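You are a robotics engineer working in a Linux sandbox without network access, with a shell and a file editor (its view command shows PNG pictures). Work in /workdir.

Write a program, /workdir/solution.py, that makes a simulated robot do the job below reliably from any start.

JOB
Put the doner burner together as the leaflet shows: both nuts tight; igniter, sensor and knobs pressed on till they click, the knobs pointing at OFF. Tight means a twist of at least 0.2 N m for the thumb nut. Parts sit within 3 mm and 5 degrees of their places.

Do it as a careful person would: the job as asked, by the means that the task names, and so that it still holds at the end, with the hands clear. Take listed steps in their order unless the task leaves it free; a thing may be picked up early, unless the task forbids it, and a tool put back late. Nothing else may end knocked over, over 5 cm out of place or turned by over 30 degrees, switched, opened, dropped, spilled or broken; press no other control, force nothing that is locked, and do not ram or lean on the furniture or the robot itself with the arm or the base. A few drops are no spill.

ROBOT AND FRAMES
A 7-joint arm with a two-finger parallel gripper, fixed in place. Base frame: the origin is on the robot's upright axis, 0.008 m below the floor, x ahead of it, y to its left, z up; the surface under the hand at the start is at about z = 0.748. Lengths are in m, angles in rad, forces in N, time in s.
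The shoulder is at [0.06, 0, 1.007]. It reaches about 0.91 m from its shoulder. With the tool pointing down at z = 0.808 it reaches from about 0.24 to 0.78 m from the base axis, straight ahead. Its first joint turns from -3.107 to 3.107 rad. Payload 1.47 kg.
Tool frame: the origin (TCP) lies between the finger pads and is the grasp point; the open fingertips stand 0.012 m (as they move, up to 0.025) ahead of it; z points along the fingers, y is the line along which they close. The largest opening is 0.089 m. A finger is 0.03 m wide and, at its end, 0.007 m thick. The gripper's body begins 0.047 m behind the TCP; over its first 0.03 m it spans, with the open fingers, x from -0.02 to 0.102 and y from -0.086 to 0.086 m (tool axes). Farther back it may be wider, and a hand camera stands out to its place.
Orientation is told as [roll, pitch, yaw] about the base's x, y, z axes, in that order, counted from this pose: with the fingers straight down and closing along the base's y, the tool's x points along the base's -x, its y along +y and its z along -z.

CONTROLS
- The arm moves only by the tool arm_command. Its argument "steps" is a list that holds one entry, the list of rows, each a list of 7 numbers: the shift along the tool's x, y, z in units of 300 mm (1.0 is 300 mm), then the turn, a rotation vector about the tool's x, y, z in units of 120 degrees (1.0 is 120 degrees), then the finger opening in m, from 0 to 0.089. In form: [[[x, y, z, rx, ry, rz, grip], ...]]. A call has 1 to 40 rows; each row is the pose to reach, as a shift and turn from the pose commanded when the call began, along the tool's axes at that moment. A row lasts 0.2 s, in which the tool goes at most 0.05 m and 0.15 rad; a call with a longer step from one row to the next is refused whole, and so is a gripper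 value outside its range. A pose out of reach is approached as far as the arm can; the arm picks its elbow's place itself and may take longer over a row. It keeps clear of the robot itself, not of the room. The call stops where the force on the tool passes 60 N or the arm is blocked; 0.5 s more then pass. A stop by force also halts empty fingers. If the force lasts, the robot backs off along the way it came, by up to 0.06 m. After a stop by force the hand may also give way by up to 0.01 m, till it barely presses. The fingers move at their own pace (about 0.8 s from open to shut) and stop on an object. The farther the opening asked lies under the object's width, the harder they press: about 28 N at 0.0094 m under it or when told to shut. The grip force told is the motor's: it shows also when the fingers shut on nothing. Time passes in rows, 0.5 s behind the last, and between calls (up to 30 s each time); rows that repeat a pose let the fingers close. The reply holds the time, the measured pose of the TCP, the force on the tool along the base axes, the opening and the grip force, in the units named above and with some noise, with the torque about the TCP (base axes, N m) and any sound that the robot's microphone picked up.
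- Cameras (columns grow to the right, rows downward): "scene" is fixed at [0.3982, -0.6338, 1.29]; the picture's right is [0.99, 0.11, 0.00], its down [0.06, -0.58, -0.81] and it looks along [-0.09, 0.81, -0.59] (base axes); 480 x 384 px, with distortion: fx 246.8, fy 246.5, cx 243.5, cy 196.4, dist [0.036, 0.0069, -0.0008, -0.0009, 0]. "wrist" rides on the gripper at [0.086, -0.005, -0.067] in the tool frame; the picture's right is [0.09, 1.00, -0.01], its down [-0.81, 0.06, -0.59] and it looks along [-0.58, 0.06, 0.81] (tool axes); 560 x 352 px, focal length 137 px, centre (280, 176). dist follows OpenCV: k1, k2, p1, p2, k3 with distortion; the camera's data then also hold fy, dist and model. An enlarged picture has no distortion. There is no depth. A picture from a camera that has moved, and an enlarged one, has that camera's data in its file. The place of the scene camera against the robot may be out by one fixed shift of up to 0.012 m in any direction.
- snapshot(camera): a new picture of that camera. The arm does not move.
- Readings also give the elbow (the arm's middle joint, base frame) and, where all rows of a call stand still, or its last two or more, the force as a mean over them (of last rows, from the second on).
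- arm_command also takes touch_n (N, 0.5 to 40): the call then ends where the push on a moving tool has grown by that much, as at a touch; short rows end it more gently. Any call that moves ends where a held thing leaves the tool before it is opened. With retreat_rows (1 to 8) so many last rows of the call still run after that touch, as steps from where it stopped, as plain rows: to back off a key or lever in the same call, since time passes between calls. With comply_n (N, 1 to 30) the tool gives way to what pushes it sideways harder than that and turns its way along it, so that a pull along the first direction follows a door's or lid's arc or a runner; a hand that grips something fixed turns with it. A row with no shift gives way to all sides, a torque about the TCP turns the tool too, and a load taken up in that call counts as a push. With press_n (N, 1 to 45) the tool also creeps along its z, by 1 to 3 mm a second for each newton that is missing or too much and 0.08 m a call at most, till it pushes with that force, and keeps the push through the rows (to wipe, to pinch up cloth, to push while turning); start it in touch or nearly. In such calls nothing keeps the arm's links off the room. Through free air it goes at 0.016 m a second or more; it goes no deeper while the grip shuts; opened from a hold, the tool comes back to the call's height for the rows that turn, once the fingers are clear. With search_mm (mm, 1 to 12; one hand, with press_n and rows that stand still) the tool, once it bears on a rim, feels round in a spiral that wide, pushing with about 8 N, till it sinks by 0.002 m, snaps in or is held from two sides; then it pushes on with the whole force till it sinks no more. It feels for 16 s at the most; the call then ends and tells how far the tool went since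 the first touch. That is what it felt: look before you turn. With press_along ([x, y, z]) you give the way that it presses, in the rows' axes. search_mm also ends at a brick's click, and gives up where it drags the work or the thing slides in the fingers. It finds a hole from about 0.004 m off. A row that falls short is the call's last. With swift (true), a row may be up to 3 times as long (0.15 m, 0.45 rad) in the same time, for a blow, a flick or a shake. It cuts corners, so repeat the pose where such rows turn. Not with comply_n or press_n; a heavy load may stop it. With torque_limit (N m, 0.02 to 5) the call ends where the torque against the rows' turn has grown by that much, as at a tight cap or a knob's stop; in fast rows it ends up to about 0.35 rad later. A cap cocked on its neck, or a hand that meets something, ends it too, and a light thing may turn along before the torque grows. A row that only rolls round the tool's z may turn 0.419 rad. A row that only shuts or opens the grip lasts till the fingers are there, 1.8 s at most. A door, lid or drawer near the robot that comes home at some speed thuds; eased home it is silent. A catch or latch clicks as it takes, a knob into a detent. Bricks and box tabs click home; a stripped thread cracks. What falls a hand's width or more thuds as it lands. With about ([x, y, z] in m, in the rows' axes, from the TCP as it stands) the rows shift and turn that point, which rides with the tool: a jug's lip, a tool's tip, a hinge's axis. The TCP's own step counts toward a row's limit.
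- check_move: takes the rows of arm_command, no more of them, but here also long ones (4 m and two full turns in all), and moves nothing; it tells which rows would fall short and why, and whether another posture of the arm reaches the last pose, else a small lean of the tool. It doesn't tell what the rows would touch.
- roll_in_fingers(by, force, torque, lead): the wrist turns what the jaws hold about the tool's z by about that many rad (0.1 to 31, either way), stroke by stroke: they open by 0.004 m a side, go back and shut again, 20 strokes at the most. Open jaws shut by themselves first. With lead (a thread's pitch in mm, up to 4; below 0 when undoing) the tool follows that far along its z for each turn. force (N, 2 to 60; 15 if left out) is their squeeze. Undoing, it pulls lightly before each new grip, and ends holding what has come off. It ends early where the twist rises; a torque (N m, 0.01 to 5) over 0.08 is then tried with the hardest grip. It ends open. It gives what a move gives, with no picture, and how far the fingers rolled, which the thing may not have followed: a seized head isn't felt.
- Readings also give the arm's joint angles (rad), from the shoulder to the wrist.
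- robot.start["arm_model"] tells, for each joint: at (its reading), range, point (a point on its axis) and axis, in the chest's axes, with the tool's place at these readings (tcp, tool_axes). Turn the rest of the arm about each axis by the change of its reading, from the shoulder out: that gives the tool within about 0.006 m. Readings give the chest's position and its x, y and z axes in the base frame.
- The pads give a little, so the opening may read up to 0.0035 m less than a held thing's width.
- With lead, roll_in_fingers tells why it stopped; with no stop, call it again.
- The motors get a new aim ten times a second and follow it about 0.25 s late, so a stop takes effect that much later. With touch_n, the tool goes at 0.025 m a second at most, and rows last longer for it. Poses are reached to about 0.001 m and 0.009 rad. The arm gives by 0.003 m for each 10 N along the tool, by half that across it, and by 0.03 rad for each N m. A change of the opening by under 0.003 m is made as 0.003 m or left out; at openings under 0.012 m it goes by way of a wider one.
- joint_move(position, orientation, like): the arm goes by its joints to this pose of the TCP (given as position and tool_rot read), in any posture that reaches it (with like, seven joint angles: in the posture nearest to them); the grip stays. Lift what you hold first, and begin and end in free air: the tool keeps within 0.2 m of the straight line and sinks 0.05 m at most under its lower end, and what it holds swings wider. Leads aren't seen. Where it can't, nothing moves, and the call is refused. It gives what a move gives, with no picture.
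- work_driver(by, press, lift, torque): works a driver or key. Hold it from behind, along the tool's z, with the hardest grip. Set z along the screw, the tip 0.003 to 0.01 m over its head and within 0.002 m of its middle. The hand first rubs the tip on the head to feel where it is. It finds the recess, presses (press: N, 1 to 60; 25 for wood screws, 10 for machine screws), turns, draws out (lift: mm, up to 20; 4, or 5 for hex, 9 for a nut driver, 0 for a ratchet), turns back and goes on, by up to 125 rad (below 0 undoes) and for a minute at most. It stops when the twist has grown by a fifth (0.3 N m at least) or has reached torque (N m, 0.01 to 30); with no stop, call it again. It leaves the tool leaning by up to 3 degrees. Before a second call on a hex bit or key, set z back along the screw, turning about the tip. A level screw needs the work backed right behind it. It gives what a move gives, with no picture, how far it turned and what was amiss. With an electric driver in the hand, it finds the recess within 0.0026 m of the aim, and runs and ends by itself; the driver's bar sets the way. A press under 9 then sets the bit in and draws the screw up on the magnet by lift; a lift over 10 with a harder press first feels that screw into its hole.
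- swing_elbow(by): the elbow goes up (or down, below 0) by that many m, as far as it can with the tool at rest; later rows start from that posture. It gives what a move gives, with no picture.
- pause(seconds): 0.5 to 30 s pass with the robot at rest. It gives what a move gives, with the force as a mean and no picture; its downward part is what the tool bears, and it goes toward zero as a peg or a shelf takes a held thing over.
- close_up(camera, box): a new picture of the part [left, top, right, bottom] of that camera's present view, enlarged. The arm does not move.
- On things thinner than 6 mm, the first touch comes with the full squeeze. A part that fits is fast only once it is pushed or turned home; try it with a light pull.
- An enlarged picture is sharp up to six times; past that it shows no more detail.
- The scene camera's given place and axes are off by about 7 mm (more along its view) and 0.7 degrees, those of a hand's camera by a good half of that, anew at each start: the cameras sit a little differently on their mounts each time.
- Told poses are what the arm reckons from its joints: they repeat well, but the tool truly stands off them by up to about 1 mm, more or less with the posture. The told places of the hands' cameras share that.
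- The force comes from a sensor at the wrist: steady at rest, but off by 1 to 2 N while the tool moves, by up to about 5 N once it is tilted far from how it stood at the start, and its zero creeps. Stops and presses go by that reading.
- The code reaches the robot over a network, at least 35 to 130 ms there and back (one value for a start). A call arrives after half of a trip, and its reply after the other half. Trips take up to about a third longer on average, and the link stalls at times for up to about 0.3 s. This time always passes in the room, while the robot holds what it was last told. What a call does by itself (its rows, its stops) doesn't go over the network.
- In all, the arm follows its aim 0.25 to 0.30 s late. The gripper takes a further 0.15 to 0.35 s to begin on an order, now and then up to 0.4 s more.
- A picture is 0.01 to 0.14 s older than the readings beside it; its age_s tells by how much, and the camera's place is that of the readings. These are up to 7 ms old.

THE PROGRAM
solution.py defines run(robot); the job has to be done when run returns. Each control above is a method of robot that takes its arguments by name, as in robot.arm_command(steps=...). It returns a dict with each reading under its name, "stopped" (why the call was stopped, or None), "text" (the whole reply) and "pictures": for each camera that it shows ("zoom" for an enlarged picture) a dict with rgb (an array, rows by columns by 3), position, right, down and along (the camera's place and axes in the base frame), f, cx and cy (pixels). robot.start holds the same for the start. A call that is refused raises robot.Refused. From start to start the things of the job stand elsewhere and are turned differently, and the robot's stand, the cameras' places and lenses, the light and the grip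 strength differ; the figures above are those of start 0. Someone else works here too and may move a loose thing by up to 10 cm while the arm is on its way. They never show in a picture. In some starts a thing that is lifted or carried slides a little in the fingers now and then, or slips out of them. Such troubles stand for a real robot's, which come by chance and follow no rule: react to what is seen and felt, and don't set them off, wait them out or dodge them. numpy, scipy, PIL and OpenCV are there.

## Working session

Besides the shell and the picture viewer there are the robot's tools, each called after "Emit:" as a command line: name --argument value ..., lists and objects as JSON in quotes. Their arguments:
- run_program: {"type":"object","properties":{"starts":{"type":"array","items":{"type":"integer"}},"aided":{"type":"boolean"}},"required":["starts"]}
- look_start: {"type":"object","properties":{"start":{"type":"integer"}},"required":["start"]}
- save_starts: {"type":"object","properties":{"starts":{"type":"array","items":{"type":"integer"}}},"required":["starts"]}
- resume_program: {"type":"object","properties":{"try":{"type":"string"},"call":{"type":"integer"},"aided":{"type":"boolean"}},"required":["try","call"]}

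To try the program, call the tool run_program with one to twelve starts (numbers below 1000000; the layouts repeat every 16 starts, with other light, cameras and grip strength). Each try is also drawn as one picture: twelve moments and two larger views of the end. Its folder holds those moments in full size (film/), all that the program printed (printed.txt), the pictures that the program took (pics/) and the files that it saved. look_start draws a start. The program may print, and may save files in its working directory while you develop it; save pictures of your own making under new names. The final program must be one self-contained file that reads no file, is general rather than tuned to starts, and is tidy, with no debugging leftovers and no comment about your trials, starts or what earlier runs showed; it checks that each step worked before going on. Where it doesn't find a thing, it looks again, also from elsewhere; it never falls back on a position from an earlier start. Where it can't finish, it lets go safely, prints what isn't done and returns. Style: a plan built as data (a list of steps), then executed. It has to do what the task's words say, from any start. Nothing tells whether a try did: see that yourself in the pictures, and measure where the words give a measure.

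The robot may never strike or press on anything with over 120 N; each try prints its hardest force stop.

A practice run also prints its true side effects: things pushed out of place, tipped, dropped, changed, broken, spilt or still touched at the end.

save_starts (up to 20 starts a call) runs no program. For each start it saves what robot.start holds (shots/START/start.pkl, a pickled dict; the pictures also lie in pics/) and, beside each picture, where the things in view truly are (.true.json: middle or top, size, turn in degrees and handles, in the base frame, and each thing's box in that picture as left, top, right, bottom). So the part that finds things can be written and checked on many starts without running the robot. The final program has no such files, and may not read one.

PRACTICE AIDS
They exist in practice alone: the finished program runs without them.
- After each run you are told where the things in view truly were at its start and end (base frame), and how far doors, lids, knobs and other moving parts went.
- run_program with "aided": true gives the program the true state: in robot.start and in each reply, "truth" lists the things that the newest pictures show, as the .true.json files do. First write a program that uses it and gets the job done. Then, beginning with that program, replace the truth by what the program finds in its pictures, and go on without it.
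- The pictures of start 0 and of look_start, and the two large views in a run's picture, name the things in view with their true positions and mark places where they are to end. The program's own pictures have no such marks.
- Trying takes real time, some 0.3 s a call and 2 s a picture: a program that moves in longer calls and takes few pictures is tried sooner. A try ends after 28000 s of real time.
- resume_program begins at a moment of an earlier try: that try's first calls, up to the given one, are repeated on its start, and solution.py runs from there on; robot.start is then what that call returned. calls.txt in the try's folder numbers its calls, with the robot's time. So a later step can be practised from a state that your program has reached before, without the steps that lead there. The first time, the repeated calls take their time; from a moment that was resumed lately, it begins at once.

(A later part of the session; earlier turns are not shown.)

```bash
cd /workdir && cat src/h_scene.py src/i_grasps.py src/j_plan.py
```

```text
# ---------------------------------------------------------------- what is known of the table

LAID_OUT, FALLEN, ASKEW = 1, 2, 3   # the scope of a search: so many groups of TILTS are tried
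TILTS = {
    "tile": [[0], [50], [17, 33, 70, 90]],
    "igniter": [[0], [90], [20, 40, 55, 72, 108, 125, 150]],
    "sensor": [[0], [90], [20, 40, 55, 72, 108, 125, 150]],
    "spacer": [[0], [90], [22, 45, 68]],
    "nut": [[0], [90, 180], [22, 45, 68, 112, 135, 158]],
    "knob": [[0], [130, 180], [22, 45, 70, 95, 155]],
}
REST_SCALES = [0.94, 0.98, 1.02, 1.06]
TOPS = {"board": BOARD_TOP, "case": 0, "tile": 13, "guard": 7}
NUDGES = 0.0035 * np.array([(0, 0, 0), (1, 0, 0), (-1, 0, 0), (0, 1, 0), (0, -1, 0), (0, 0, 1)])
GUARD_LIES = [Pose(np.array([along, 0, rise]) * MM, turn([bank, slope, 0]))
              for along, rise in ((0, 0), (-14, 0), (14, 0), (0, -13), (0, 13), (0, 25))
              for bank, slope in ((0, 0), (0.1, 0), (-0.1, 0), (0, 0.075), (0, -0.075))]
WAISTS = {"igniter": 24, "sensor": 24, "nut": 9}    # turned over about this height they look much the same
FULL_EVIDENCE = {"tile": 0.85, "igniter": 0.72, "sensor": 0.8, "spacer": 0.88, "guard": 0.67, "nut": 0.86, "knob": 0.82}
PLAIN, SURE, LIKELY, FAIR = 0.88, 0.76, 0.6, 0.5    # grades, as shares of the full evidence


def stances(kind, scope):
    spins = turns(8)[:4] if LOOKS[kind].period else [0]
    return [turn([np.radians(tilt), 0, 0]) @ turn_z(spin)
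            for tilt in np.concatenate(TILTS[kind][:scope]) for spin in (spins if tilt % 180 else [0])]


def covers(body, points, margin=0.0):
    """Whether the body, grown by margin (mm), lies over or under the points."""
    return body.hides(points * [1, 1, 0], 1000 * UP, margin)


@dataclass
class Obstacles:
    points: np.ndarray
    table_z: float
    balked: list    # tool poses at which a grasp has failed

    def room(self, body, most=0.02, below=0.0005):
        """The body's distance from whatever stands higher than so far below its lowest point."""
        lowest = body.bottom
        if lowest < self.table_z - 0.001:
            return -1.0
        points = self.points[self.points[:, 2] > lowest - below]
        local, margin = body.into(points), most / MM
        near = ((local > body.shape.cloud.min(0) - margin) & (local < body.shape.cloud.max(0) + margin)).all(1)
        return body.distance(points[near]).min(initial=most)

    def lift_clear(self, body, height):
        """How far the body has to rise to be over that height and well away from everything."""
        lifts = height - body.bottom + np.arange(0, 0.05, 0.008)
        return next((lift for lift in lifts if self.room(body.at(body.pose.shifted(lift * UP))) > 0.01), lifts[-1])


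class Scene:
    def __init__(self, views, case):
        self.case, self.scale = case, case.scale
        self.table_z = case.out([0, 0, -CASE_HEIGHT])[2]
        self.sheet = Sheet(views, self.table_z, 0.004)
        round_case = self.sheet.seen & (norm(self.sheet.points - case.out([0, -100, 0])) < 0.35)
        self.table_tone = np.median(self.sheet.tones[round_case], 0) * [0, 1, 1]
        self.inland = self.table_map(0.14)
        self.leaflet = find_leaflet(self.sheet, self.table_tone, case)
        self.board = self.rest = None
        self.board = self.large("board", views, 0, [self.scale])
        self.rest = self.large("rest", views, 0, REST_SCALES)
        self.loose, self.balked = [], []
        self.fitted = {}    # by step: the part's pose in the case's frame

    def table_map(self, tolerance):
        """How far each cell of the sheet lies inside the patch that has about the table's colour."""
        plain = (norm((self.sheet.tones - self.table_tone)[..., 1:]) < tolerance) & self.sheet.seen
        table = largest_patch(ndimage.binary_opening(plain, iterations=2)).astype(np.uint8)
        cv2.fillConvexPoly(table, cv2.convexHull(cv2.findNonZero(table)), 1)
        return ndimage.distance_transform_edt(table) * self.sheet.cell

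    def on_table(self, points, margin=0.005):
        cells = (points - self.sheet.points[0, 0])[..., 1::-1] / self.sheet.cell
        inside = sample(self.inland, cells) > margin
        return inside & ~covers(self.leaflet, points) if self.leaflet else inside

    def part(self, kind, pose):
        return Body(kind, SHAPES[kind], pose, self.scale)

    def fitted_part(self, step):
        return self.part(step.kind, self.case.pose * self.fitted[step])

    def assembly(self, without=None):
        return [self.fitted_part(step) for step in self.fitted if step is not without]

    def things(self, without=None):
        everything = [self.case, self.leaflet, self.board, self.rest, *self.loose, *self.assembly(without)]
        return [body for body in everything if body is not None and body is not without]

    def all_of(self, kind):
        return [body for body in self.things() if body.kind == kind]

    def obstacles(self, without=None):
        points = np.vstack([body.cloud for body in self.things(without)])
        return Obstacles(points[points[:, 2] > self.table_z + 0.002], self.table_z, self.balked)

    def way_out(self, part):
        """The shortest level shift after which no other loose part hangs over this one."""
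        points = np.vstack([np.zeros((0, 3))] + [body.cloud for body in self.loose])
        roof = points[points[:, 2] > part.top - 0.002]
        shifts = (distance * heading(angle) for distance in np.arange(0, 0.04, 0.004) for angle in turns(16))
        return next((shift for shift in shifts if not covers(part, roof - shift, 4).any()), np.zeros(3))

    def free_spot(self, part):
        """The nearest spot in easy reach with room for the part and for a leaning hand."""
        spots = self.sheet.points[::5, ::5][self.table_map(0.08)[::5, ::5] > 0.08]
        spots = spots[np.abs(norm((spots - SHOULDER)[:, :2]) - 0.47) < 0.09]
        points = self.obstacles(part).points
        gaps = [KDTree(points[points[:, 2] > self.table_z + height, :2]).query(spots[:, :2])[0] - wanted
                for height, wanted in ((0, part.radius + 0.035), (0.025, 0.12))]
        return spots[(norm(spots - part.middle) - [30, 10] @ np.minimum(gaps, 0)).argmin()]

    def levels(self, point, within, scope=FALLEN):
        """The heights of the flat tops within that distance of the point on which a part may lie."""
        round_it = point + within * heading(turns(8))
        bearers = [body for body in self.things() if body.kind in TOPS and (scope > LAID_OUT or body is self.board)]
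        heights = [body.out([0, 0, TOPS[body.kind]])[2] for body in bearers if covers(body, round_it).any()]
        if not any(covers(body, round_it).all() for body in (self.board, self.case) if body):
            heights.append(self.table_z)
        return set(np.round(heights, 4))

    def large(self, kind, views, height, scales):
        def allowed(points):
            taken = [body.distance(points) < 0.02 for body in (self.case, self.board) if body]
            return self.on_table(points, 0.02) & ~np.any(taken, 0)

        score, body = find_large(kind, views, self.table_z + height, self.table_tone, scales, allowed)
        return level_fit(views, body, size=0.03 * (kind != "guard")) if score > 0.15 else None

    def guesses(self, view, kind, scope, near=None, within=np.inf):
        """Likely places of a kind of part in one picture, with their scores, the best first."""
        looks, eye = LOOKS[kind], view.pose.p
        sheet = Sheet([view], self.table_z + 0.012 if near is None else near[2], looks.cell)
        likeness = sheet.likeness(looks, self.table_tone)
        spots = np.flatnonzero(ndimage.uniform_filter(likeness, int(0.7 * SHAPES[kind].width * MM / looks.cell)) > 0.55)
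        points = sheet.points.reshape(-1, 3)
        spots = spots[self.on_table(points[spots])]
        if near is not None:
            spots = spots[norm(points[spots] - near) < within]
        for twin in self.all_of(kind):
            spots = spots[norm(points[spots] - sheet.shadow(twin.middle, eye)) > 0.008]
        groups = np.floor(points[spots, :2] / (30 * looks.cell)) @ [1, 1000]
        found = []
        for group in np.unique(groups):
            some = spots[groups == group]
            foot = points[some].mean(0)
            for level, R in product(self.levels(foot, 0.03, scope), stances(kind, scope)):
                body = resting(kind, self.scale, R, view.onto_level(view.project(foot), level))
                score, body = sheet.best_turn(body, eye, some, likeness)
                if score > 0.25 and level in self.levels(body.middle, 0.012, scope):
                    found.append((score, body))
        return best_first(found)

    def leads(self, kind, views, scope):
        """Roughly fitted parts that the views may show, with their merits, the likeliest first."""
        if kind == "guard":
            found = [(1.0, self.large(kind, views, height * MM, [self.scale]), views)
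                     for height in (REST_TOP, CASE_HEIGHT + STEM_TOP)[:scope]]
        else:
            found = [(*guess, [view]) for view in views for guess in self.guesses(view, kind, scope)]
        others = [self.case, *self.all_of(kind)]
        fits = [(score, level_fit(shown_in, guess, others), shown_in)
                for score, guess, shown_in in best_first(found)[:25 * scope] if guess]
        return best_first((score * match(shown_in, part, others), part) for score, part, shown_in in fits)

    def credible(self, views, part):
        """Whether a part has the colour of its kind and does not stick in something else."""
        looks = LOOKS[part.kind]
        swatches = part.out(looks.swatches)
        tone = [np.median(sample(tones(view, 1), view.project(swatches)), 0) for view in views]
        buried = np.any([body.distance(swatches) < 0 for body in self.things()], 0)
        gap = min([part.bottom - self.table_z] + [twin.distance(part.cloud).min() for twin in self.all_of(part.kind)])
        return looks.likeness(tone - self.table_tone).max() > 0.1 and buried.mean() < 0.4 and gap > -0.0035

    def mimicked(self, part):
        """Whether what looks like a tile may be just the bars of the guard."""
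        return part.kind == "tile" and any(
            covers(guard, part.middle) and abs(wrap(4 * bearing(part.pose.R[:, 0] @ guard.pose.R))) < 0.35
            for guard in self.all_of("guard"))

    def recognise(self, views, guess):
        """The likeliest part that close views show about where it is guessed to be, with its grade."""
        kind, others = guess.kind, [body for body in self.things() if body is not self.board]
        freedom = [0.01, 0.01, 0.01, 0.3, 0.3, 0.2 * (LOOKS[kind].period > 0), 0]

        def tipped(body, windows=(5, 4, 3, 3, 2, 2, 1.5, 1, 1)):
            return fit(views, body, freedom, windows, others, body.pose.R)

        def ranked(bodies):
            if kind == "knob":
                bodies = [level_fit(views, pointed(views, b), others) if b.axis[2] > 0.6 else b for b in bodies]
            return best_first((evidence(views, body, others) / FULL_EVIDENCE[kind] - 0.1 * self.mimicked(body), body)
                              for body in bodies)

        def best(scored):
            return next((pair for pair in best_first(scored)[:20] if self.credible(views, pair[1])), (0.0, guess))

        starts = [guess.at(guess.pose.shifted(shift)) for shift in NUDGES]
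        if kind == "guard":
            starts += [guess.at(guess.pose * lie) for lie in GUARD_LIES]
        else:
            starts += [body for _, body in self.guesses(views[-1], kind, LAID_OUT, guess.middle, 0.03)[:2]]
        flat = ranked([level_fit(views, body, others) for body in starts])
        found = ranked([fitted for _, body in flat[:4] for fitted in (tipped(body), tipped(body, (2, 1.5, 1, 1)))])
        found += [(score + 0.05 * (kind != "guard" and body.axis[2] > 0.9999), body) for score, body in flat]
        for scope, count in (FALLEN, 4), (ASKEW, 8):
            if kind != "guard" and best(found)[0] < PLAIN:
                found += ranked([tipped(body.at(body.pose.shifted(nearer * unit(view.pose.p - body.middle))))
                                 for view in views
                                 for _, body in self.guesses(view, kind, scope, guess.middle, 0.04 + guess.radius)[:count]
                                 for nearer in (-0.005, 0.003, 0.011)])
        _, part = best(found)
        if kind == "nut" or kind in WAISTS and part.axis[2] < 0.9:
            ways = [part.pose.turned(angle * part.pose.R[:, 0], part.out([0, 0, WAISTS[kind]])) for angle in turns(2)]
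            found += ranked([tipped(part.at(pose), (2, 1.5, 1, 0.7)) for pose in ways])
        return best(found)


# ---------------------------------------------------------------- choosing grasps

@dataclass(frozen=True, eq=False)
class Hold:
    """A way to hold a part, in its own frame and in mm."""
    width: float
    turns: np.ndarray       # the turns about the part's axis in which it may be taken
    points: np.ndarray      # what the pads should cover, before that turn
    spare: float = -np.inf  # the fingers stay this high above the part's foot; without it the part cannot be put in
    cost: float = 0.0
    line: tuple = (0, 1, 0)     # along which the fingers close, before that turn
    aside: float = 0.0          # how far the fingers keep off the middle
    bank: float = 0.0           # by how much the pads are to turn the part about its x as they close, in rad


def round_hold(width, low, high, *rest):
    return Hold(width, turns(24), patch(0, 0, range(low, high)), *rest)


def end_holds(length):
    return [Hold(length, turns(1), patch(0, 0, length / 2), cost=0.6, line=(0, 0, way)) for way in (1, -1)]


def off_centre(holds):
    """The holds shifted along the pads, for parts that lie close to something."""
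    return [replace(hold, aside=aside, cost=hold.cost + abs(aside) / 40)
            for hold in holds for aside in (-7, 7, -12, 12, -19, 19)]


def side(low, high, half=12):
    return patch(range(-half, half + 1, 3), 0, range(low, high))


PROBE_HOLDS = [round_hold(12, 17, 36, 17), round_hold(12, 26, 35, 3, 0.3), round_hold(12, 14, 34), *end_holds(51)]
HOLDS = {
    "tile": [Hold(45, turns(2), side(6, 13), 5.3), Hold(45, turns(2), side(3, 12)),
             Hold(65, turns(2, np.pi / 2), side(3, 12)),
             Hold(78.5, np.radians([50, -50, 130, -130]), side(3, 12, 6), cost=0.5)],
    "igniter": PROBE_HOLDS,
    "sensor": PROBE_HOLDS,
    "spacer": [round_hold(18, 7, 22, 7), round_hold(18, 12, 22, 1, 0.3), round_hold(18, 8, 22), *end_holds(22)],
    "guard": [Hold(56, turns(2), side(-2 - 3 * abs(n), 8), -4 - 3 * abs(n), 0.2 * abs(n), bank=0.15 * n)
              for n in range(-2, 3)],
    "nut": [round_hold(27.5, 5, 14, 3.5), round_hold(27.5, 5, 13), *end_holds(14)],
    "knob": [Hold(12, turns(2, np.pi / 2), side(15, 27), 13.5), round_hold(38, 3, 11), *end_holds(28)],
}
SHOULDER_HOLD = round_hold(4, 39, 48, 40)
PRESS_HOLDS = {"igniter": SHOULDER_HOLD, "sensor": SHOULDER_HOLD, "knob": HOLDS["knob"][0]}
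PITCHES = np.radians([0, 4, -4, 8, -8, 13, -13, 18, -18, 24, -24, 30, -30, 37, -37, 45, -45, 54, -54])
SET_TILTS = {   # the tilts at which a part may be let go; from the small ones it falls upright
    "tile": [0, 30], "igniter": [0, 90], "sensor": [0, 90], "spacer": [0, 20, 90], "guard": [],
    "nut": [0, 30, 90, 180], "knob": [0, 20, 40, 90, 130, 180]}
MOST_LEAN = 1.0
LEAST_ROOM = 0.0012


@dataclass(frozen=True, eq=False)
class Grasp:
    tool: Pose
    held: Body      # the part in the tool's frame, once it is gripped
    width: float
    opening: float
    cost: float


def grasp_of(part, hold, about, pitch, floor):
    """The grasp that covers most of the hold with the fingers over the floor, if there is any."""
    if hold.bank:
        part = part.at(part.pose.turned(hold.bank * part.pose.R[:, 0], part.middle))
    closing = part.pose.R @ turn_z(about) @ hold.line
    if abs(closing[2]) > 0.3:
        return None
    along = turn(closing * pitch) @ unit(closing * closing[2] - UP)
    R = np.column_stack([np.cross(closing, along), closing, along])
    width = hold.width * part.scale * MM
    points = part.out(hold.points @ turn_z(about).T)
    offsets = patch(hold.aside or range(-14, 15), 0, np.arange(-2, 16, 0.5)) * MM
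    tips = points.mean(0) + offsets @ R.T
    corners = tips[:, None] + np.outer([-0.016, 0.016], R[:, 0])
    free = corners[..., 2].min(1) - (width / 2 + 0.012) * abs(closing[2]) > floor
    free &= part.into(corners)[..., 2].min(1) >= hold.spare
    local = (points - tips[:, None]) @ R
    covered = ((np.abs(local[..., 0]) < 0.0135) & (local[..., 2] < -0.0005)).mean(1) * free
    best = (covered - 8 * np.abs(offsets[:, 0]) - 2 * offsets[:, 2]).argmax()
    if covered[best] < 0.2:
        return None
    tool = Pose(tips[best] - along * tip_depth(width), R)
    return Grasp(tool, part.at(tool.inverse() * part.pose), width, width, hold.cost + 0.5 * (1 - covered[best]))


def lean_of(tool):
    return angle_between(-UP, tool.R[:, 2])


def strain(tool):
    """The cost of a pose for the arm: leaning, rolling and stretching."""
    lean = lean_of(tool)
    if lean > MOST_LEAN or not reachable(tool):
        return np.inf
    return lean + 2 * max(lean - 0.6, 0) ** 2 + 0.02 * roll(tool) ** 2 + 4 * max(stretch(tool) - 0.63, 0)


def crowding(room):
    return np.inf if room < LEAST_ROOM else max(1 - room / 0.009, 0) ** 2


def cheapest(options, further_cost):
    """Options are (cost, thing); further_cost(thing) gives (more cost, result) and is slow."""
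    best = (np.inf, None)
    for cost, thing in sorted(options, key=lambda option: option[0]):
        if cost >= best[0]:
            break
        more, result = further_cost(thing)
        if cost + more < best[0]:
            best = (cost + more, result)
    return best


def least_crowded(options, width, obstacles, slack=0.0):
    """Of (cost, tool pose) options the cheapest in which the fingers can let go, with its cost."""
    return cheapest(options, lambda tool: (crowding(obstacles.room(hand(tool, width + 0.005)) + slack), tool))


def seatings(held, targets, rise, most_tilt):
    """The tool poses, with their costs, that lower the held part by rise onto one of the targets."""
    for target in targets:
        wanted = (target * held.pose.inverse()).shifted(UP * rise)
        if stretch(wanted) < MOST_STRETCH + 0.3 * most_tilt:
            tool = leaned(wanted, target.p + UP * rise)
            tilt = angle_between(tool.R[:, 2], wanted.R[:, 2])
            if tilt <= most_tilt + 1e-6:
                yield strain(tool) + 5 * tilt, tool.shifted(-UP * rise)


def handy(part):
    """Whether the part lies turned so that the wrist can take it on from there."""
    away = heading(bearing(part.middle - SHOULDER))
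    if part.axis[2] < 0.7:
        return -0.55 < unit(part.axis * [1, 1, 0]) @ away < 0.2
    return part.kind != "knob" or part.pose.R[:, 1] @ away > -0.3


def landings(held, width, spot):
    """The tool poses, with their costs, that set the held part down on the spot; upright is best."""
    if abs(held.axis[1]) > 0.9:
        lies = [FINGERS_DOWN @ held.pose.R]
    else:
        tilts = {sign * np.radians(angle) for angle in SET_TILTS[held.kind] for sign in (1, -1)}
        lies = [turn(tilt * held.pose.R[1]) for tilt in tilts]
    for part in (resting(held.kind, held.scale, R, spot) for R in lies):
        tool, tilt = part.pose * held.pose.inverse(), angle_between(part.axis, UP)
        fall = max(spot[2] + MM - hand(tool, width).bottom, 0)
        if lean_of(tool) < MOST_LEAN and fall < 0.012:
            for yaw in np.outer(turns(12), UP):
                if handy(part.at(part.pose.turned(yaw, spot))):
                    turned = tool.turned(yaw, spot).shifted(fall * UP)
                    yield strain(turned) + tilt + 1.5 * tilt ** 2 + 40 * fall, turned


def best_grasp(part, holds, obstacles, release_cost, most_slant=np.pi):
    """The cheapest grasp, counting what release_cost(the part in the tool's frame, width) adds; or None."""
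    floor = obstacles.table_z if part.kind == "guard" else max(part.bottom, obstacles.table_z)
    grasps = [grasp_of(part, hold, about, pitch, floor + 0.002 * (part.axis[2] > 0.7))
              for hold in holds for about in hold.turns for pitch in PITCHES]

    def slant(grasp):
        return angle_between(-grasp.held.axis, UP)

    def further_cost(grasp):
        cost, play = min((crowding(obstacles.room(hand(grasp.tool, grasp.width + play))) + extra, play)
                         for play, extra in ((0.014, 0), (0.009, 0.1), (0.005, 0.4)))
        if np.isfinite(cost):
            cost += sum(angle_off(grasp.tool, tool) + 20 * norm(grasp.tool.p - tool.p) < 0.6 for tool in obstacles.balked)
            cost += release_cost(grasp.held, grasp.width) - slant(grasp)
        return cost, replace(grasp, opening=grasp.width + play)

    options = [(g.cost + strain(g.tool) + slant(g), g) for g in grasps if g and slant(g) < most_slant]
    return cheapest(options, further_cost)[1]


def best_drag(part, obstacles):
    """The pose in which the shut fingers can bear on the part, if any, and the shift that frees it most."""
    outline, top = KDTree(part.cloud[:, :2]), np.append(part.middle[:2], part.top)
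    points = obstacles.points[obstacles.points[:, 2] > part.bottom + 0.002]

    def out_of_reach(shift):
        gaps, _ = outline.query((points - shift)[:, :2])
        too_far = norm((top + shift - SHOULDER)[:2]) - 0.78
        return np.exp(np.append(0.6 * (points[:, 2] - part.bottom) - gaps, too_far) / 0.01).sum()

    shift, options = min(0.025 * heading(turns(24)), key=out_of_reach), []
    for ahead, yaw, lean in product(np.arange(0, 1.4, 0.13), turns(24), 0.79 * np.linspace(0, 1, 8) ** 0.6):
        spot, R = top + ahead * shift, attitude(yaw, outward(top, lean))
        lowest = np.append(np.clip(-10 * R[2, :2], -1, 1) * [0.016, 0.007], tip_depth(0))
        tool = Pose(spot - R @ lowest, R)
        if covers(part, spot, -3) if lean else np.all(np.abs(tool.into(top)[:2]) < [0.011, 0.004]):
            options.append((strain(tool) + 0.75 * ahead + 0.5 * (not covers(part, spot, -5.5)), tool))
    return least_crowded(options, 0, obstacles)[1], shift


# ---------------------------------------------------------------- the plan

@dataclass(frozen=True, eq=False)
class Step:
    """One part goes to its spot on the case. Heights are those of its foot over the case's top, in mm."""
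    name: str
    kind: str
    spot: tuple
    mouth: float            # where it meets its pocket, socket, stud or stem
    caught: float           # from where on it can only go further in
    rest: float             # how far it goes in by its own weight
    home: float             # where it ends
    ways: int               # in how many turns about its axis it fits
    finish: str = ""        # "click" or "screw"


PLAN = [
    *(Step(f"tile {n}", "tile", spot, RIM_TOP, 2.3, 0, 0, 2) for n, spot in enumerate(POCKETS, 1)),
    Step("igniter", "igniter", SOCKETS[0], SOCKET_TOP, 8, 3.5, 2, 24, "click"),
    Step("sensor", "sensor", SOCKETS[1], SOCKET_TOP, 8, 3.5, 2, 24, "click"),
    *(Step(f"spacer {n}", "spacer", spot, STUD_TOP, 20, 0, 0, 24) for n, spot in enumerate(STUDS, 1)),
    Step("guard", "guard", (0, STUDS[0][1]), STUD_TOP, 27, 22, 22, 2),
    *(Step(f"nut {n}", "nut", spot, STUD_TOP, 41, 37.5, 30, 24, "screw") for n, spot in enumerate(STUDS, 1)),
    *(Step(f"knob {n}", "knob", spot, STEM_TOP, 10.5, 7, 5.5, 1, "click") for n, spot in enumerate(DIALS, 1)),
]
```

```bash
cd /workdir && cat src/k_looking.py
```

```text
# ---------------------------------------------------------------- getting about and looking

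ROUGH_TABLE_Z = 0.742
OUTLOOKS = [    # bearings in which the case is looked for, and the score that will do then
    ((0.6, 0, -0.6), 0.45), ((-1.2, 1.2), 0.45), ((1.8, 0.9, 0.3, -0.3, -0.9, -1.8), 0.28)]
SURVEY_RINGS = [(0.33, 1.1, 4), (0.55, 1.1, 5), (0.78, 1.0, 6)]     # distance, half the sweep, pictures
OVER_TABLE, OVER_CASE, OVER_ALL = 0.075, 0.115, 0.3                 # heights to travel at


def table_point(distance, angle):
    return np.append((SHOULDER + distance * heading(angle))[:2], ROUGH_TABLE_Z)


class Scout:
    """Moves the hand clear of things and keeps the scene up to date."""

    def __init__(self, robot):
        self.arm = Arm(robot)
        self.eye = Eye(self.arm)
        self.scene = None
        self.held = None    # the part in the fingers, in the tool's frame
        self.examined = []  # guesses of the present search that were followed up in vain

    def carried(self, tool):
        """What the fingers hold with the tool at this pose: one part or none."""
        return [self.held.at(tool * self.held.pose)] if self.held else []

    def load(self, tool):
        return [hand(tool, max(self.arm.width, self.arm.opening)), *self.carried(tool)]

    def raised(self, tool, height):
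        lowest = min(body.bottom for body in self.load(tool))
        return leaned(tool.shifted(UP * max(0, self.scene.table_z + height - lowest)))

    def rise(self, height):
        self.arm.move(self.raised(self.arm.aim, height), 0.015)

    def free_way(self, goal, least_height):
        """The poses over the tool and over the goal between which nothing is in the way."""
        obstacles = self.scene.obstacles()
        for height in np.arange(least_height, OVER_ALL + 0.02, 0.02):
            start, end = self.raised(self.arm.aim, height), self.raised(goal, height)
            if all(obstacles.room(body, below=0.012) > 0.012
                   for tool in poses_between(start, end, 0.02) for body in self.load(tool)):
                break
        return start, end

    def fly_over(self, goal, least_height=OVER_TABLE):
        """Rises and goes over the goal; if the arm ends in a bad posture, it unfolds and comes again."""
        arm = self.arm
        for unfolded in (False, True):
            start, end = self.free_way(goal, least_height)
            if norm(start.p - arm.aim.p) > 0.003:
                arm.go(start, 0.025)
            arm.go(end, 0.035 if self.held else ROW_SHIFT)
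            if (arm.keep_elbow_up() or unfolded) and norm(arm.pose.p - end.p) < 0.01:
                return
            self.rise(OVER_ALL)
            arm.unfold()
        raise Trouble("the arm does not get there")

    def travel(self, goal):
        self.fly_over(goal)
        if norm(goal.p - self.arm.aim.p) > MM:
            self.arm.go(goal, 0.03)

    def sweep(self, case, side=0.0):
        """Pictures of the whole table within reach to either side of the case."""
        views = []
        for n, (distance, half, count) in enumerate(SURVEY_RINGS):
            for angle in np.linspace(half, -half, count) * (-1) ** n + 0.3 * side:
                target = table_point(distance, bearing(case.middle - SHOULDER) + angle)
                self.arm.swing_to(self.eye.viewpoint(target, 0.4, side))
                views.append(self.eye.close_up(target, 0.49, 0.3))
        return views

    def calibrate_on(self, case):
        """Looks at the case from all round to calibrate the camera. Gives the case, or None if it is not one."""
        arm, eye = self.arm, self.eye
        views, finger_views = [], []
        arm.swing_to(eye.viewpoint(case.pose.p, 0.36))
        for distance, side, lean, opening in CALIBRATION_VIEWS:
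            arm.opening = opening
            arm.go(eye.viewpoint(case.pose.p, distance, side, lean=lean))
            views.append(eye.close_up(case.pose.p, 0.44, 0.2))
            finger_views.append(eye.finger_view())
        case = eye.calibrate(case, views, finger_views)
        arm.go(leaned(arm.aim.shifted(0.2 * UP)))
        if match(views, case) > 0.5:
            return case
        eye.mount = Pose()
        return None

    def find_case(self):
        """Looks out from near the robot, ever further round it, till the whole case shows."""
        views = []
        for angles, least_score in OUTLOOKS:
            for angle in angles:
                target = table_point(0.64, angle)
                self.arm.swing_to(self.eye.viewpoint(target, 0.5, lean=0.45))
                views.append(self.eye.close_up(target, 0.85))
            score, case = find_large("case", views, ROUGH_TABLE_Z, np.zeros(3), [0.97, 1.03],
                                     lambda points: np.abs(norm((points - SHOULDER)[..., :2]) - 0.58) < 0.27)
            if score > least_score and abs(bearing(case.middle - SHOULDER)) < 1.35 * max(angles):
                case = self.calibrate_on(case)
                if case:
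                    return case
        raise Lost("the burner case was not found")

    def get_bearings(self):
        """Finds the case and takes stock of the parts."""
        self.arm.unfold()
        case = self.find_case()
        views = self.sweep(case)
        self.scene = Scene(views, case)
        for kind in ("guard", "tile", "knob", "spacer", "nut", "sensor", "igniter"):
            self.examined.clear()
            self.make_do(self.take_stock(kind, views, LAID_OUT, trust=0.62))

    def missing(self, part, ruled_out=()):
        """Whether this may be a part that is needed and not yet known."""
        known = self.scene.all_of(part.kind)
        return len(known) < sum(step.kind == part.kind for step in PLAN) and all(
            norm((part.middle - body.middle)[:2]) > min(0.9 * part.radius, 0.03) for body in [*known, *ruled_out])

    def take_stock(self, kind, views, scope=FALLEN, trust=np.inf):
        """Follows up the likeliest places in the views till no part of the kind is missing. Gives the doubtful finds."""
        doubtful = []
        for merit, guess in self.scene.leads(kind, views, scope):
            if self.missing(guess, self.examined) and len(doubtful) < 6:
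                grade, part = self.scene.recognise(self.two_views(guess), guess) if merit < trust else (PLAIN, guess)
                if grade > SURE:
                    self.scene.loose.append(part)
                else:
                    self.examined.append(guess)
                    doubtful.append((grade, part))
        return doubtful

    def make_do(self, doubtful):
        """Takes the best of the doubtful finds for the parts that are still missing."""
        for grade, part in best_first(doubtful):
            if grade > LIKELY and self.missing(part):
                self.scene.loose.append(part)

    def viewpoints(self, body):
        """Pairs of tool poses that show the body from two sides, the best pair first."""
        eye, along = self.eye, body.pose.R[:, 0]
        for further, side in product((0, 0.06, 0.15), (0, 0.8, -0.8, 1.6, -1.6)):
            if body.kind == "guard":
                across = wrap(2 * (bearing(along) - bearing(body.middle - SHOULDER)) + np.pi) / 2
                yield [eye.viewpoint(body.middle + shift * along, 0.22 + further, across + side / 3)
                       for shift in (-0.1, 0.1)]
            else:
                yield [eye.viewpoint(body.middle, 0.17 + 0.7 * body.radius + further, side + split, UNDER_FINGERS)
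                       for split in (-0.8, 0.8)]

    def two_views(self, body):
        """Close-ups of the body's place from two sides."""
        obstacles = self.scene.obstacles()

        def faults(tools):
            return sum(2 * (obstacles.room(hand(tool, WIDE_OPEN), below=0.015) <= 0.015) + (not reachable(tool))
                       for tool in tools)

        span = (0.48, 0.2) if body.kind == "guard" else (0.07 + 1.3 * body.radius,)
        views = []
        for tool in min(self.viewpoints(body), key=faults):
            self.travel(tool)
            views.append(self.eye.close_up(body.middle, *span))
        return views

    def look_round(self, point, span):
        """A wide picture from over a point of the table."""
        point = np.append(point[:2], self.scene.table_z + 0.015)
        self.travel(self.eye.viewpoint(point, 0.38))
        return [self.eye.close_up(point, span, 0.3)]

    def search_table(self, kind, side=0.0):
        self.rise(OVER_ALL)
        return self.take_stock(kind, self.sweep(self.scene.case, side))

    def find_again(self, guess):
        """Looks for a loose part where it was, then round there, then all over the table. Tells whether one showed."""
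        scene, count = self.scene, len(self.scene.loose)
        views = self.two_views(guess)
        scene.loose.remove(guess)
        grade, part = scene.recognise(views, guess)
        if grade > SURE:
            scene.loose.append(part)
            return True
        doubtful = self.take_stock(guess.kind, self.look_round(guess.middle, 0.45 + 2 * guess.radius))
        if len(scene.loose) < count:
            self.make_do([(grade, part), *doubtful, *self.search_table(guess.kind)])
        return len(scene.loose) >= count

    def locate(self, kind):
        """A loose part of the kind, freshly measured; any that lies on the case comes first."""
        scene = self.scene
        self.examined.clear()
        for side in (0.7, -0.7, 0.0, None):
            known = [body for body in scene.loose if body.kind == kind]
            if any(map(self.find_again, sorted(known, key=lambda body: not covers(scene.case, body.middle)))):
                return scene.loose[-1]
            if side is not None:
                self.make_do(self.search_table(kind, side))
        raise Lost(f"no {kind} was found")

    def sight_rest(self):
        """Finds the guard's rest afresh, and the guard on it; they are light and easily knocked aside."""
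        scene = self.scene
        if not scene.rest:
            return
        views = self.look_round(scene.rest.middle, 0.55)
        rest = scene.large("rest", views, 0, REST_SCALES)
        if rest and match(views, rest) > 0.4:
            scene.rest = rest
        for n, known in enumerate(scene.loose):
            guard = known.kind == "guard" and scene.large("guard", views, REST_TOP * MM, [scene.scale])
            if guard and match(views, guard) > max(match(views, known), 0.4):
                scene.loose[n] = guard

    def sight_case(self, step):
        """Measures the case afresh from over a step's spot. If it is far off, finds it again and says False."""
        scene = self.scene
        others = scene.assembly() + self.carried(self.arm.pose)
        views = [self.eye.close_up(scene.case.out([*step.spot, 0]), 0.3, 0.16)]
        case = fit(views, scene.case, [0.01, 0.01, 0, 0, 0, 0.03, 0], (4, 3, 2, 1.5, 1, 1), others)
        if match(views, case, others) > 0.45:
            scene.case = case
            return True
        views = self.look_round(scene.case.middle, 0.7)
        others = scene.assembly() + self.carried(self.arm.pose)
        _, found = find_large("case", views, scene.table_z, scene.table_tone, [scene.scale], scene.on_table)
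        fits = [level_fit(views, body, others) for body in (scene.case, found) if body]
        _, scene.case = best_match(views, fits, others)
        return False
```

```bash
cd /workdir && cat src/l_fitting.py src/m_run.py
```

```text
# ---------------------------------------------------------------- handling the parts

SQUEEZE = 0.0105        # how far under a part's width the fingers are told to go: the full grip
THREAD_PITCH = 0.00125
SEATED, TIGHT = 0.17, (0.21, 0.25, 0.3, 0.34)   # twists in N m


class Handler(Scout):
    """Picks loose parts up and puts them down."""

    def __init__(self, robot):
        super().__init__(robot)
        self.held_width = 0.0
        self.taken_from = None

    def pick(self, part, grasp):
        arm, scene = self.arm, self.scene
        in_hand = grasp.tool.inverse() * part.pose
        clear = UP * scene.obstacles().lift_clear(hand(grasp.tool, grasp.opening), part.top + 0.012)
        arm.opening = min(grasp.opening, WIDE_OPEN)
        self.fly_over(leaned(grasp.tool.shifted(clear)))
        views, others = [self.eye.close_up(part.middle, 0.04 + 1.5 * part.radius)], scene.things(part)
        if part.kind == "guard":
            seen = fit(views, part, [0, 0.02, 0, 0, 0, 0, 0], others=others, axes=part.pose.R)
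        else:
            seen = level_fit(views, part, others)
        if match(views, seen, others) < 0.42 or norm(seen.middle - part.middle) > 0.004:
            raise Trouble(f"the {part.kind} is no longer where it was")
        tool = seen.pose * in_hand.inverse()
        arm.settle(leaned(tool.shifted(clear)))
        scene.balked.append(tool)
        if arm.lower(tool, 0.005) > 0.003:
            raise Trouble(f"the fingers met something on their way to the {part.kind}")
        if abs(arm.grip(grasp.width - SQUEEZE) - grasp.width) > 0.004:
            arm.grip(grasp.opening)
            raise Trouble(f"the fingers did not get hold of the {part.kind}")
        scene.loose.remove(part)
        off_aim = (arm.pose.into(seen.pose.p) - in_hand.p) * [1, 0, 1]
        self.held = part.at(grasp.held.pose.shifted(off_aim))
        self.held_width = grasp.width
        aside = scene.way_out(seen)
        self.taken_from = seen.pose.shifted(aside)
        if aside.any():
            arm.go(arm.aim.shifted(aside + MM * UP), 0.004)
        arm.go(leaned(arm.aim.shifted(0.02 * UP)), 0.008)
        scene.balked.pop()

    def holding(self):
        return self.held is not None and self.arm.width > self.held_width - 0.005

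    def sight_held(self):
        """Checks how the part sits in the fingers."""
        if not self.holding():
            raise Trouble(f"the {self.held.kind} slipped out of the fingers")
        tool = self.arm.pose
        part, = self.carried(tool)
        view = self.eye.close_up(part.middle, 0.03 + 1.5 * part.radius)
        seen = in_fingers(view, part, tool)
        if match([view], seen) > 0.5:
            self.held = seen.at(tool.inverse() * seen.pose)

    def let_go(self, play=0.007):
        """Opens the fingers and lifts them off the part. Gives the part as it was left."""
        arm = self.arm
        part, = self.carried(arm.pose)
        self.held = None
        arm.grip(arm.width + play)
        lift = part.top - hand(arm.pose, arm.width).bottom + 0.01
        arm.move(leaned(arm.aim.shifted(UP * lift)), 0.012)
        return part

    def set_down(self, spot):
        """Puts the held part on the spot or, failing that, back where it came from."""
        obstacles = self.scene.obstacles()

        def landing():
            _, tool = least_crowded(landings(self.held, self.held_width, spot), self.held_width, obstacles)
            return tool or leaned(self.taken_from * self.held.pose.inverse())

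        self.fly_over(landing())
        self.sight_held()
        self.travel(landing().shifted(0.015 * UP))
        self.lay_down(0.018)

    def shift(self, part):
        """Moves a loose part to a free spot, righting it as far as the wrist can."""
        obstacles, spot = self.scene.obstacles(part), self.scene.free_spot(part)
        for holds in (HOLDS[part.kind], off_centre(HOLDS[part.kind])):
            grasp = best_grasp(part, holds, obstacles,
                               lambda held, width: least_crowded(landings(held, width, spot), width, obstacles)[0])
            if grasp:
                self.pick(part, grasp)
                return self.set_down(spot)
        beside = [body for body in self.scene.loose if body is not part and body.distance(part.cloud).min() < 0.02]
        if not any(map(self.drag, [part, *beside])):
            raise Trouble(f"the fingers find no way to the {part.kind}")

    def drag(self, part):
        """Bears lightly on a part with the shut fingers and draws it out of its corner, if they find room."""
        arm, scene = self.arm, self.scene
        tool, shift = best_drag(part, scene.obstacles(part))
        if not tool:
            return False
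        arm.opening = 0.0
        self.travel(tool.shifted(0.012 * UP))
        arm.lower(tool.shifted(UP * (part.middle[2] - part.top)), 0.002)
        arm.move(arm.aim.shifted(shift), 0.002, press_n=5, press_along=(-UP @ arm.aim.R).tolist())
        arm.aim = arm.pose
        arm.move(leaned(arm.aim.shifted(0.02 * UP)), 0.008)
        scene.loose.remove(part)
        scene.loose.insert(0, part.at(part.pose.shifted(shift)))
        self.sight_rest()
        return True

    def lay_down(self, depth):
        """Lowers the held part till it is borne, by that depth at most, and leaves it there."""
        arm, scene = self.arm, self.scene
        arm.lower(arm.aim.shifted(-depth * UP), 0.002)
        roomy = scene.obstacles().room(hand(arm.pose, arm.width + 0.02)) > 0.003
        scene.loose.insert(0, self.let_go(0.02) if roomy else self.let_go())

    def free_hand(self):
        """Gets the hand empty and clear of things after a mishap."""
        arm, scene = self.arm, self.scene
        if self.held and not self.holding():
            dropped, = self.carried(arm.pose)
            self.held = None
            foot = np.append(dropped.middle[:2], max(scene.levels(dropped.middle, 0)))
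            scene.loose.insert(0, resting(dropped.kind, scene.scale, dropped.pose.R, foot))
        if not self.held and arm.opening < arm.width - 0.002:
            arm.grip(arm.width + 0.007)
        self.rise(OVER_CASE)
        if self.held:
            self.set_down(scene.free_spot(*self.carried(arm.pose)))
        self.sight_rest()


class Fitter(Handler):
    """Carries out the steps of the plan."""

    def targets(self, step, height):
        case = self.scene.case
        return [Pose(case.out([*step.spot, height]), case.pose.R @ turn_z(angle)) for angle in turns(step.ways)]

    def seating(self, step, held, width, obstacles, strict=True):
        """The cost and the tool pose for putting a part so held into its place."""
        rise = (step.mouth - step.rest + 6) * MM
        more_tilt, slack = (0, 0) if strict else (0.03, 0.002)
        most_tilt = 0.11 * (step.kind in ("tile", "guard")) + more_tilt
        return least_crowded(seatings(held, self.targets(step, step.rest), rise, most_tilt), width, obstacles, slack)

    def fetch(self, step):
        """Takes the step's part in a hold in which it fits, shifting or righting it first if there is none."""
        holds = [hold for hold in HOLDS[step.kind] if np.isfinite(hold.spare)]
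        for _ in range(5):
            part = self.locate(step.kind)
            obstacles = self.scene.obstacles(part)
            grasp = best_grasp(part, holds, obstacles, lambda held, width: self.seating(step, held, width, obstacles)[0],
                               0.55 if step.kind == "tile" else MOST_LEAN)
            if grasp:
                return self.pick(part, grasp)
            self.shift(part)
        raise Trouble(f"the {step.kind} cannot be held so that it fits")

    def hover(self, step, tool_of):
        """Goes over the step's spot and measures the case there; tool_of() gives the pose that is aimed at."""
        for _ in range(3):
            self.fly_over(tool_of(), OVER_CASE)
            if self.sight_case(step):
                return
        raise Trouble("the case cannot be made out")

    def put_in(self, step):
        """Carries the held part to its spot, lowers it in and lets it go."""
        arm, scene = self.arm, self.scene
        depth, near_enough = (np.array([step.mouth, step.caught]) - step.rest) * scene.scale * MM

        def seat():
            _, tool = self.seating(step, self.held, self.held_width, scene.obstacles(), strict=False)
            if not tool:
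                raise Trouble(f"the {step.kind} sits badly in the fingers")
            lowest = self.carried(tool)[0].bottom
            return tool.shifted(UP * max(scene.case.out([0, 0, step.rest])[2] - lowest, 0))

        for searches in (0, 1, 2) if step.kind == "tile" else (2, 2):
            self.hover(step, seat)
            self.sight_held()
            tool = seat()
            arm.settle(tool.shifted(UP * (depth + 0.006)))
            if arm.insert(tool, near_enough, searches) and self.holding():
                left_at = self.let_go().pose
                place = min(self.targets(step, step.rest), key=lambda pose: angle_off(pose, left_at))
                scene.fitted[step] = scene.case.pose.inverse() * place
                return
        raise Trouble(f"the {step.kind} does not go in")

    def check(self, step):
        """Looks whether the part sits at its spot and gives its height in mm. If not, it counts as loose again."""
        scene = self.scene
        views = self.two_views(scene.fitted_part(step))
        self.sight_case(step)
        guess, place = scene.fitted_part(step), scene.fitted.pop(step)
        grade, seen = scene.recognise(views, guess)
        if grade > FAIR:
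            *spot, height = scene.case.into(seen.pose.p)
            askew = min(angle_off(pose, seen.pose) for pose in self.targets(step, height))
            limits = (2.6, 2.7, 0.06) if step.kind == "tile" else (6, 4.5, 0.3)
            if np.all(np.less((norm(np.subtract(spot, step.spot)), height - step.rest, askew), limits)):
                scene.fitted[step] = place
                return height
        scene.loose.insert(0, seen if grade > LIKELY else guess)
        raise Trouble(f"the {step.kind} does not sit in its place")

    def grips_in_place(self, step, hold, height):
        """For each pitch that leaves room, the tool poses round the fitted part, sorted by their roll."""
        obstacles = self.scene.obstacles(step)
        part = self.scene.part(step.kind, self.targets(step, height)[0])
        sunk = UP * (step.home - height) * MM
        for pitch in PITCHES[:15]:
            grasps = [grasp_of(part, hold, about, pitch, -np.inf) for about in hold.turns]
            tools = [g.tool for g in grasps if g and reachable(g.tool)
                     and obstacles.room(hand(g.tool.shifted(sunk), g.width + 0.01)) > 0.003]
            if tools:
                yield sorted(tools, key=roll)

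    def reach_in(self, step, tool, opening):
        """Brings the open fingers down round a part on the case."""
        arm, scene = self.arm, self.scene
        arm.opening, on_case = opening, scene.case.pose.inverse() * tool
        self.hover(step, lambda: scene.case.pose * on_case)
        tool = scene.case.pose * on_case
        arm.settle(leaned(tool.shifted(0.02 * UP)))
        if arm.lower(tool, 0.004) > 0.003:
            raise Trouble(f"the fingers met something on their way to the {step.kind}")

    def back_out(self, opening):
        self.arm.grip(opening)
        self.arm.go(leaned(self.arm.aim.shifted(0.03 * UP)), 0.012)

    def click(self, step, height):
        """Presses the part straight down till it is heard to snap in."""
        arm, hold = self.arm, PRESS_HOLDS[step.kind]
        if "snap" in arm.heard:
            return
        tools = next(self.grips_in_place(step, hold, height), None)
        if not tools:
            raise Trouble(f"the fingers find no way to the {step.kind}")
        width = hold.width * self.scene.scale * MM
        self.reach_in(step, min(tools, key=strain), width + 0.012)
        arm.grip(width - SQUEEZE)
        arm.push_till_snap()
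        self.back_out(width + 0.01)
        if "snap" not in arm.heard:
            raise Trouble(f"the {step.kind} did not click")

    def screw(self, step, height):
        """Runs the nut down stroke by stroke and tightens it."""
        scene, hold = self.scene, HOLDS["nut"][0]
        arcs = (longest_arc(tools) for tools in self.grips_in_place(step, hold, height))
        first, sweep = next((arc for arc in arcs if arc[1] > 1.0), (None, 0))
        if not first:
            raise Trouble("there is no room to turn the nut")
        width, travel = np.array([hold.width, height - step.home]) * scene.scale * MM
        self.reach_in(step, first, width + 0.01)
        strokes = Strokes(self.arm, scene.case.out([*step.spot, 0]), sweep, width, travel)
        most_turn = 2 * np.pi * (travel + 0.005) / THREAD_PITCH
        for _ in range(80):
            if strokes.turn(sweep, SEATED, 0.13) or strokes.turned > most_turn:
                break
        borne = list(takewhile(lambda twist: any([strokes.turn(0.6, twist, 0.03) for _ in range(2)]), TIGHT))
        self.back_out(width + 0.008)
        if not borne or self.check(step) > step.home + 3.5:
            raise Trouble("the nut is not tight yet")

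    def do(self, step):
        if step not in self.scene.fitted:
            self.fetch(step)
            self.arm.heard = ""
            self.put_in(step)
        height = max(self.check(step), step.home)
        if step.finish:
            getattr(self, step.finish)(step, height)


class Strokes:
    """Turns a nut with the fingers, which start round it and may swing by sweep about the stud."""

    def __init__(self, arm, stud, sweep, width, travel):
        self.arm, self.stud, self.sweep, self.width, self.travel = arm, stud, sweep, width, travel
        self.first = arm.aim
        self.angle = self.turned = 0.0

    def tool_at(self, angle, turned):
        sunk = min(turned * THREAD_PITCH / (2 * np.pi), self.travel)
        return self.first.turned(-UP * angle, self.stud).shifted(-UP * sunk)

    def turn(self, length, twist, pace):
        """Makes one stroke. Tells whether the nut bore the twist, which ends it."""
        arm = self.arm
        start = 0.0 if self.angle + min(length, 0.5) > self.sweep else self.angle
        arm.follow([self.tool_at(a, self.turned) for a in steps_to(self.angle, start, ROW_TURN)])
        unloaded = arm.torque[2]
        if abs(arm.grip(self.width - SQUEEZE) - self.width) > 0.004:
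            raise Trouble("the nut is not between the fingers")
        angles = steps_to(start, min(start + length, self.sweep), pace)
        stopped = arm.follow([self.tool_at(a, self.turned + a - start) for a in angles],
                             torque_limit=max(twist + unloaded - arm.torque[2], 0.03))
        borne = stopped and "torque" in str(arm.reply["stopped"])
        self.angle = start + (0.3 - turn_vector(arm.pose.R @ self.tool_at(start, 0).R.T)[2]) % (2 * np.pi) - 0.3
        self.turned += self.angle - start
        arm.grip(self.width + 0.008)
        return borne


def longest_arc(tools):
    """Of tool poses round a nut, sorted by roll: the first of the longest unbroken run, and its angle."""
    gaps = np.flatnonzero(np.diff([roll(tool) for tool in tools]) > 0.4) + 1
    run = max(np.split(np.arange(len(tools)), gaps), key=len)
    run = run[max(0, (len(run) - 17) // 2):][:17]
    return tools[run[0]], (len(run) - 1) * np.pi / 12


# ---------------------------------------------------------------- the job

def recover(fitter):
    for _ in range(3):
        try:
            return fitter.free_hand()
        except Trouble as trouble:
            print(f"freeing the hand: {trouble}")
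    if fitter.held:
        fitter.lay_down(OVER_ALL)


def carry_out(fitter, step):
    for _ in range(8):
        try:
            return fitter.do(step)
        except (Trouble, fitter.arm.robot.Refused) as trouble:
            print(f"{step.name}: {trouble}")
            recover(fitter)
    raise Lost(f"{step.name} failed time and again")


def run(robot):
    fitter, left = Fitter(robot), list(PLAN)
    try:
        fitter.get_bearings()
        while left:
            carry_out(fitter, left[0])
            left.pop(0)
    except (Trouble, Lost, robot.Refused) as reason:
        print(f"Stopped: {reason}. Not done: {', '.join(step.name for step in left)}.")
    if fitter.scene:
        fitter.rise(OVER_ALL)
```

```bash
cd /workdir && cat ctx; ls -d */044* 044* 2>/dev/null | head -20; ./ctx 044_start310 "does not sit" 14 14 1 220
```

```text
#!/bin/sh
# ctx RUN_START pattern before after [max]
sed 's/  */ /g' /workdir/runs/$1/log.txt | grep -m${5:-1} -B$3 -A$4 -E "$2" | cut -c1-${6:-230}
runs/044_start300
runs/044_start301
runs/044_start302
runs/044_start303
runs/044_start304
runs/044_start305
runs/044_start306
runs/044_start307
runs/044_start308
runs/044_start309
runs/044_start310
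runs/044_start311
 t783.5 go<settle [0.7111 0.157 0.8674] y-1.40 l0.01 q3 0.15 q7 -1.46 F [-0.5 0. -3. ] T [ 0.02 -0.08 0.01] w58.4 28
 t784.6 come_to_rest<settle [0.7111 0.1569 0.8673] y-1.40 l0.01 q3 0.15 q7 -1.46 F [-0.6 0. -3. ] T [-0.01 -0.1 0.01] w58.4 27
 t785.4 go<settle [0.711 0.155 0.8672] y-1.40 l0.01 q3 0.15 q7 -1.46 F [-0.5 0.1 -3. ] T [ 0.02 -0.08 0.01] w58.4 28
 t788.7 lower<insert [0.7115 0.1554 0.8383] y-1.40 l0.00 q3 0.14 q7 -1.45 F [ 0. 0.1 -2. ] T [-0.07 -0.19 0.02] w58.4 28 stopped in row 11: TOUCH
 t789.5 lower<insert [0.7114 0.156 0.8374] y-1.40 l0.00 q3 0.14 q7 -1.45 F [ 0. -0.6 -0.1] T [-0.37 -0.25 -0.02] w58.4 28
 t791.0 grip<let_go [0.7103 0.1558 0.8359] y-1.40 l0.02 q3 0.15 q7 -1.46 F [-0.3 -0.1 0.3] T [ 0.01 -0.09 0.01] w65.1 0
 t792.1 let_go<put_in [0.7104 0.1562 0.8542] y-1.40 l0.02 q3 0.15 q7 -1.46 F [-0.4 0.1 0. ] T [ 0.02 -0.06 0.01] w64.9 0
 t795.4 go<fly_over [0.6863 0.0589 0.9646] y-3.12 l0.01 q3 -0.15 q7 0.02 F [-0.4 -0.3 -0.1] T [ 0.08 -0.08 0. ] w64.9 0
 t796.5 come_to_rest<close_up [0.6864 0.0587 0.9649] y-3.11 l0.01 q3 -0.15 q7 0.02 F [-0.9 -0. -0.1] T [ 0.05 -0.15 0. ] w65.1 0
 t798.3 go<fly_over [0.6533 0.2434 0.9673] y-2.82 l0.01 q3 -0.03 q7 0.05 F [-0.7 -0.1 -0.2] T [ 0.04 -0.12 0. ] w65.1 0
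 t799.5 come_to_rest<close_up [0.653 0.2435 0.9669] y-2.82 l0.01 q3 -0.03 q7 0.05 F [-0.8 -0. 0.1] T [ 0.03 -0.11 0.01] w65.1 0
 t800.8 come_to_rest<close_up [0.653 0.2435 0.9669] y-2.82 l0.01 q3 -0.03 q7 0.05 F [-0.8 -0. 0.2] T [ 0.03 -0.14 0.01] w65.1 0
 match sight_case v[121] 0.60 case[0.6792 0.1369 0.7917] yaw-80 tilt0 
 RECOG check v[119, 120] guard[0.7123 0.1563 0.8183] yaw100 tilt0 -> guard[0.7133 0.1577 0.8231] yaw100 tilt1 0.84 
PRINT guard: the guard does not sit in its place
 t806.0 rise<free_hand [0.653 0.2435 0.9669] y-2.82 l0.01 q3 -0.03 q7 0.05 F [-0.8 -0.1 0.2] T [ 0.04 -0.14 0.01] w65.1 0
 t808.7 go<fly_over [0.4944 0.1149 1.0637] y-2.89 l0.01 q3 -0.08 q7 0.01 F [-0.9 0.1 0.2] T [ 0.01 -0.14 -0.01] w64.9 0
 t809.8 come_to_rest<close_up [0.4944 0.1148 1.0639] y-2.89 l0.01 q3 -0.08 q7 0.01 F [-0.8 -0.1 0.1] T [ 0.05 -0.12 -0.01] w65.1 0
 LARGE 0.81 rest[0.4897 0.1124 0.7517] yaw99 tilt0 0.4s
 match sight_rest v[122] 0.72 rest[0.4871 0.1137 0.7518] yaw100 tilt0 
 LARGE 0.10 guard[0.48 0.0665 0.7629] yaw96 tilt0 0.3s
 REST rest[0.4871 0.1137 0.7518] yaw100 tilt0 []
STEP guard cpu117
 t813.0 go<fly_over [0.6871 0.06 0.9737] y-3.12 l0.00 q3 -0.15 q7 0.02 F [-0.9 0.1 0.1] T [ 0.02 -0.14 0. ] w65.1 0
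 t814.2 come_to_rest<close_up [0.687 0.06 0.9736] y-3.11 l0.00 q3 -0.15 q7 0.02 F [-0.8 0.1 0.1] T [ 0.02 -0.15 0. ] w65.1 0
 t816.8 go<fly_over [0.6546 0.2439 0.9696] y-2.82 l0.01 q3 -0.07 q7 0.04 F [-1. 0.1 -0.1] T [ 0.01 -0.16 0. ] w64.9 0
 t817.9 come_to_rest<close_up [0.6546 0.2441 0.9696] y-2.82 l0.01 q3 -0.07 q7 0.04 F [-0.9 0.1 0. ] T [ 0.01 -0.13 0.01] w64.9 0
 RECOG inspect v[123, 124] guard[0.7133 0.1577 0.8231] yaw100 tilt1 -> guard[0.7107 0.1573 0.8229] yaw100 tilt1 1.03 
 PICK guard[0.7107 0.1573 0.8229] yaw100 tilt1 lean0 roll-1.5 play14
```

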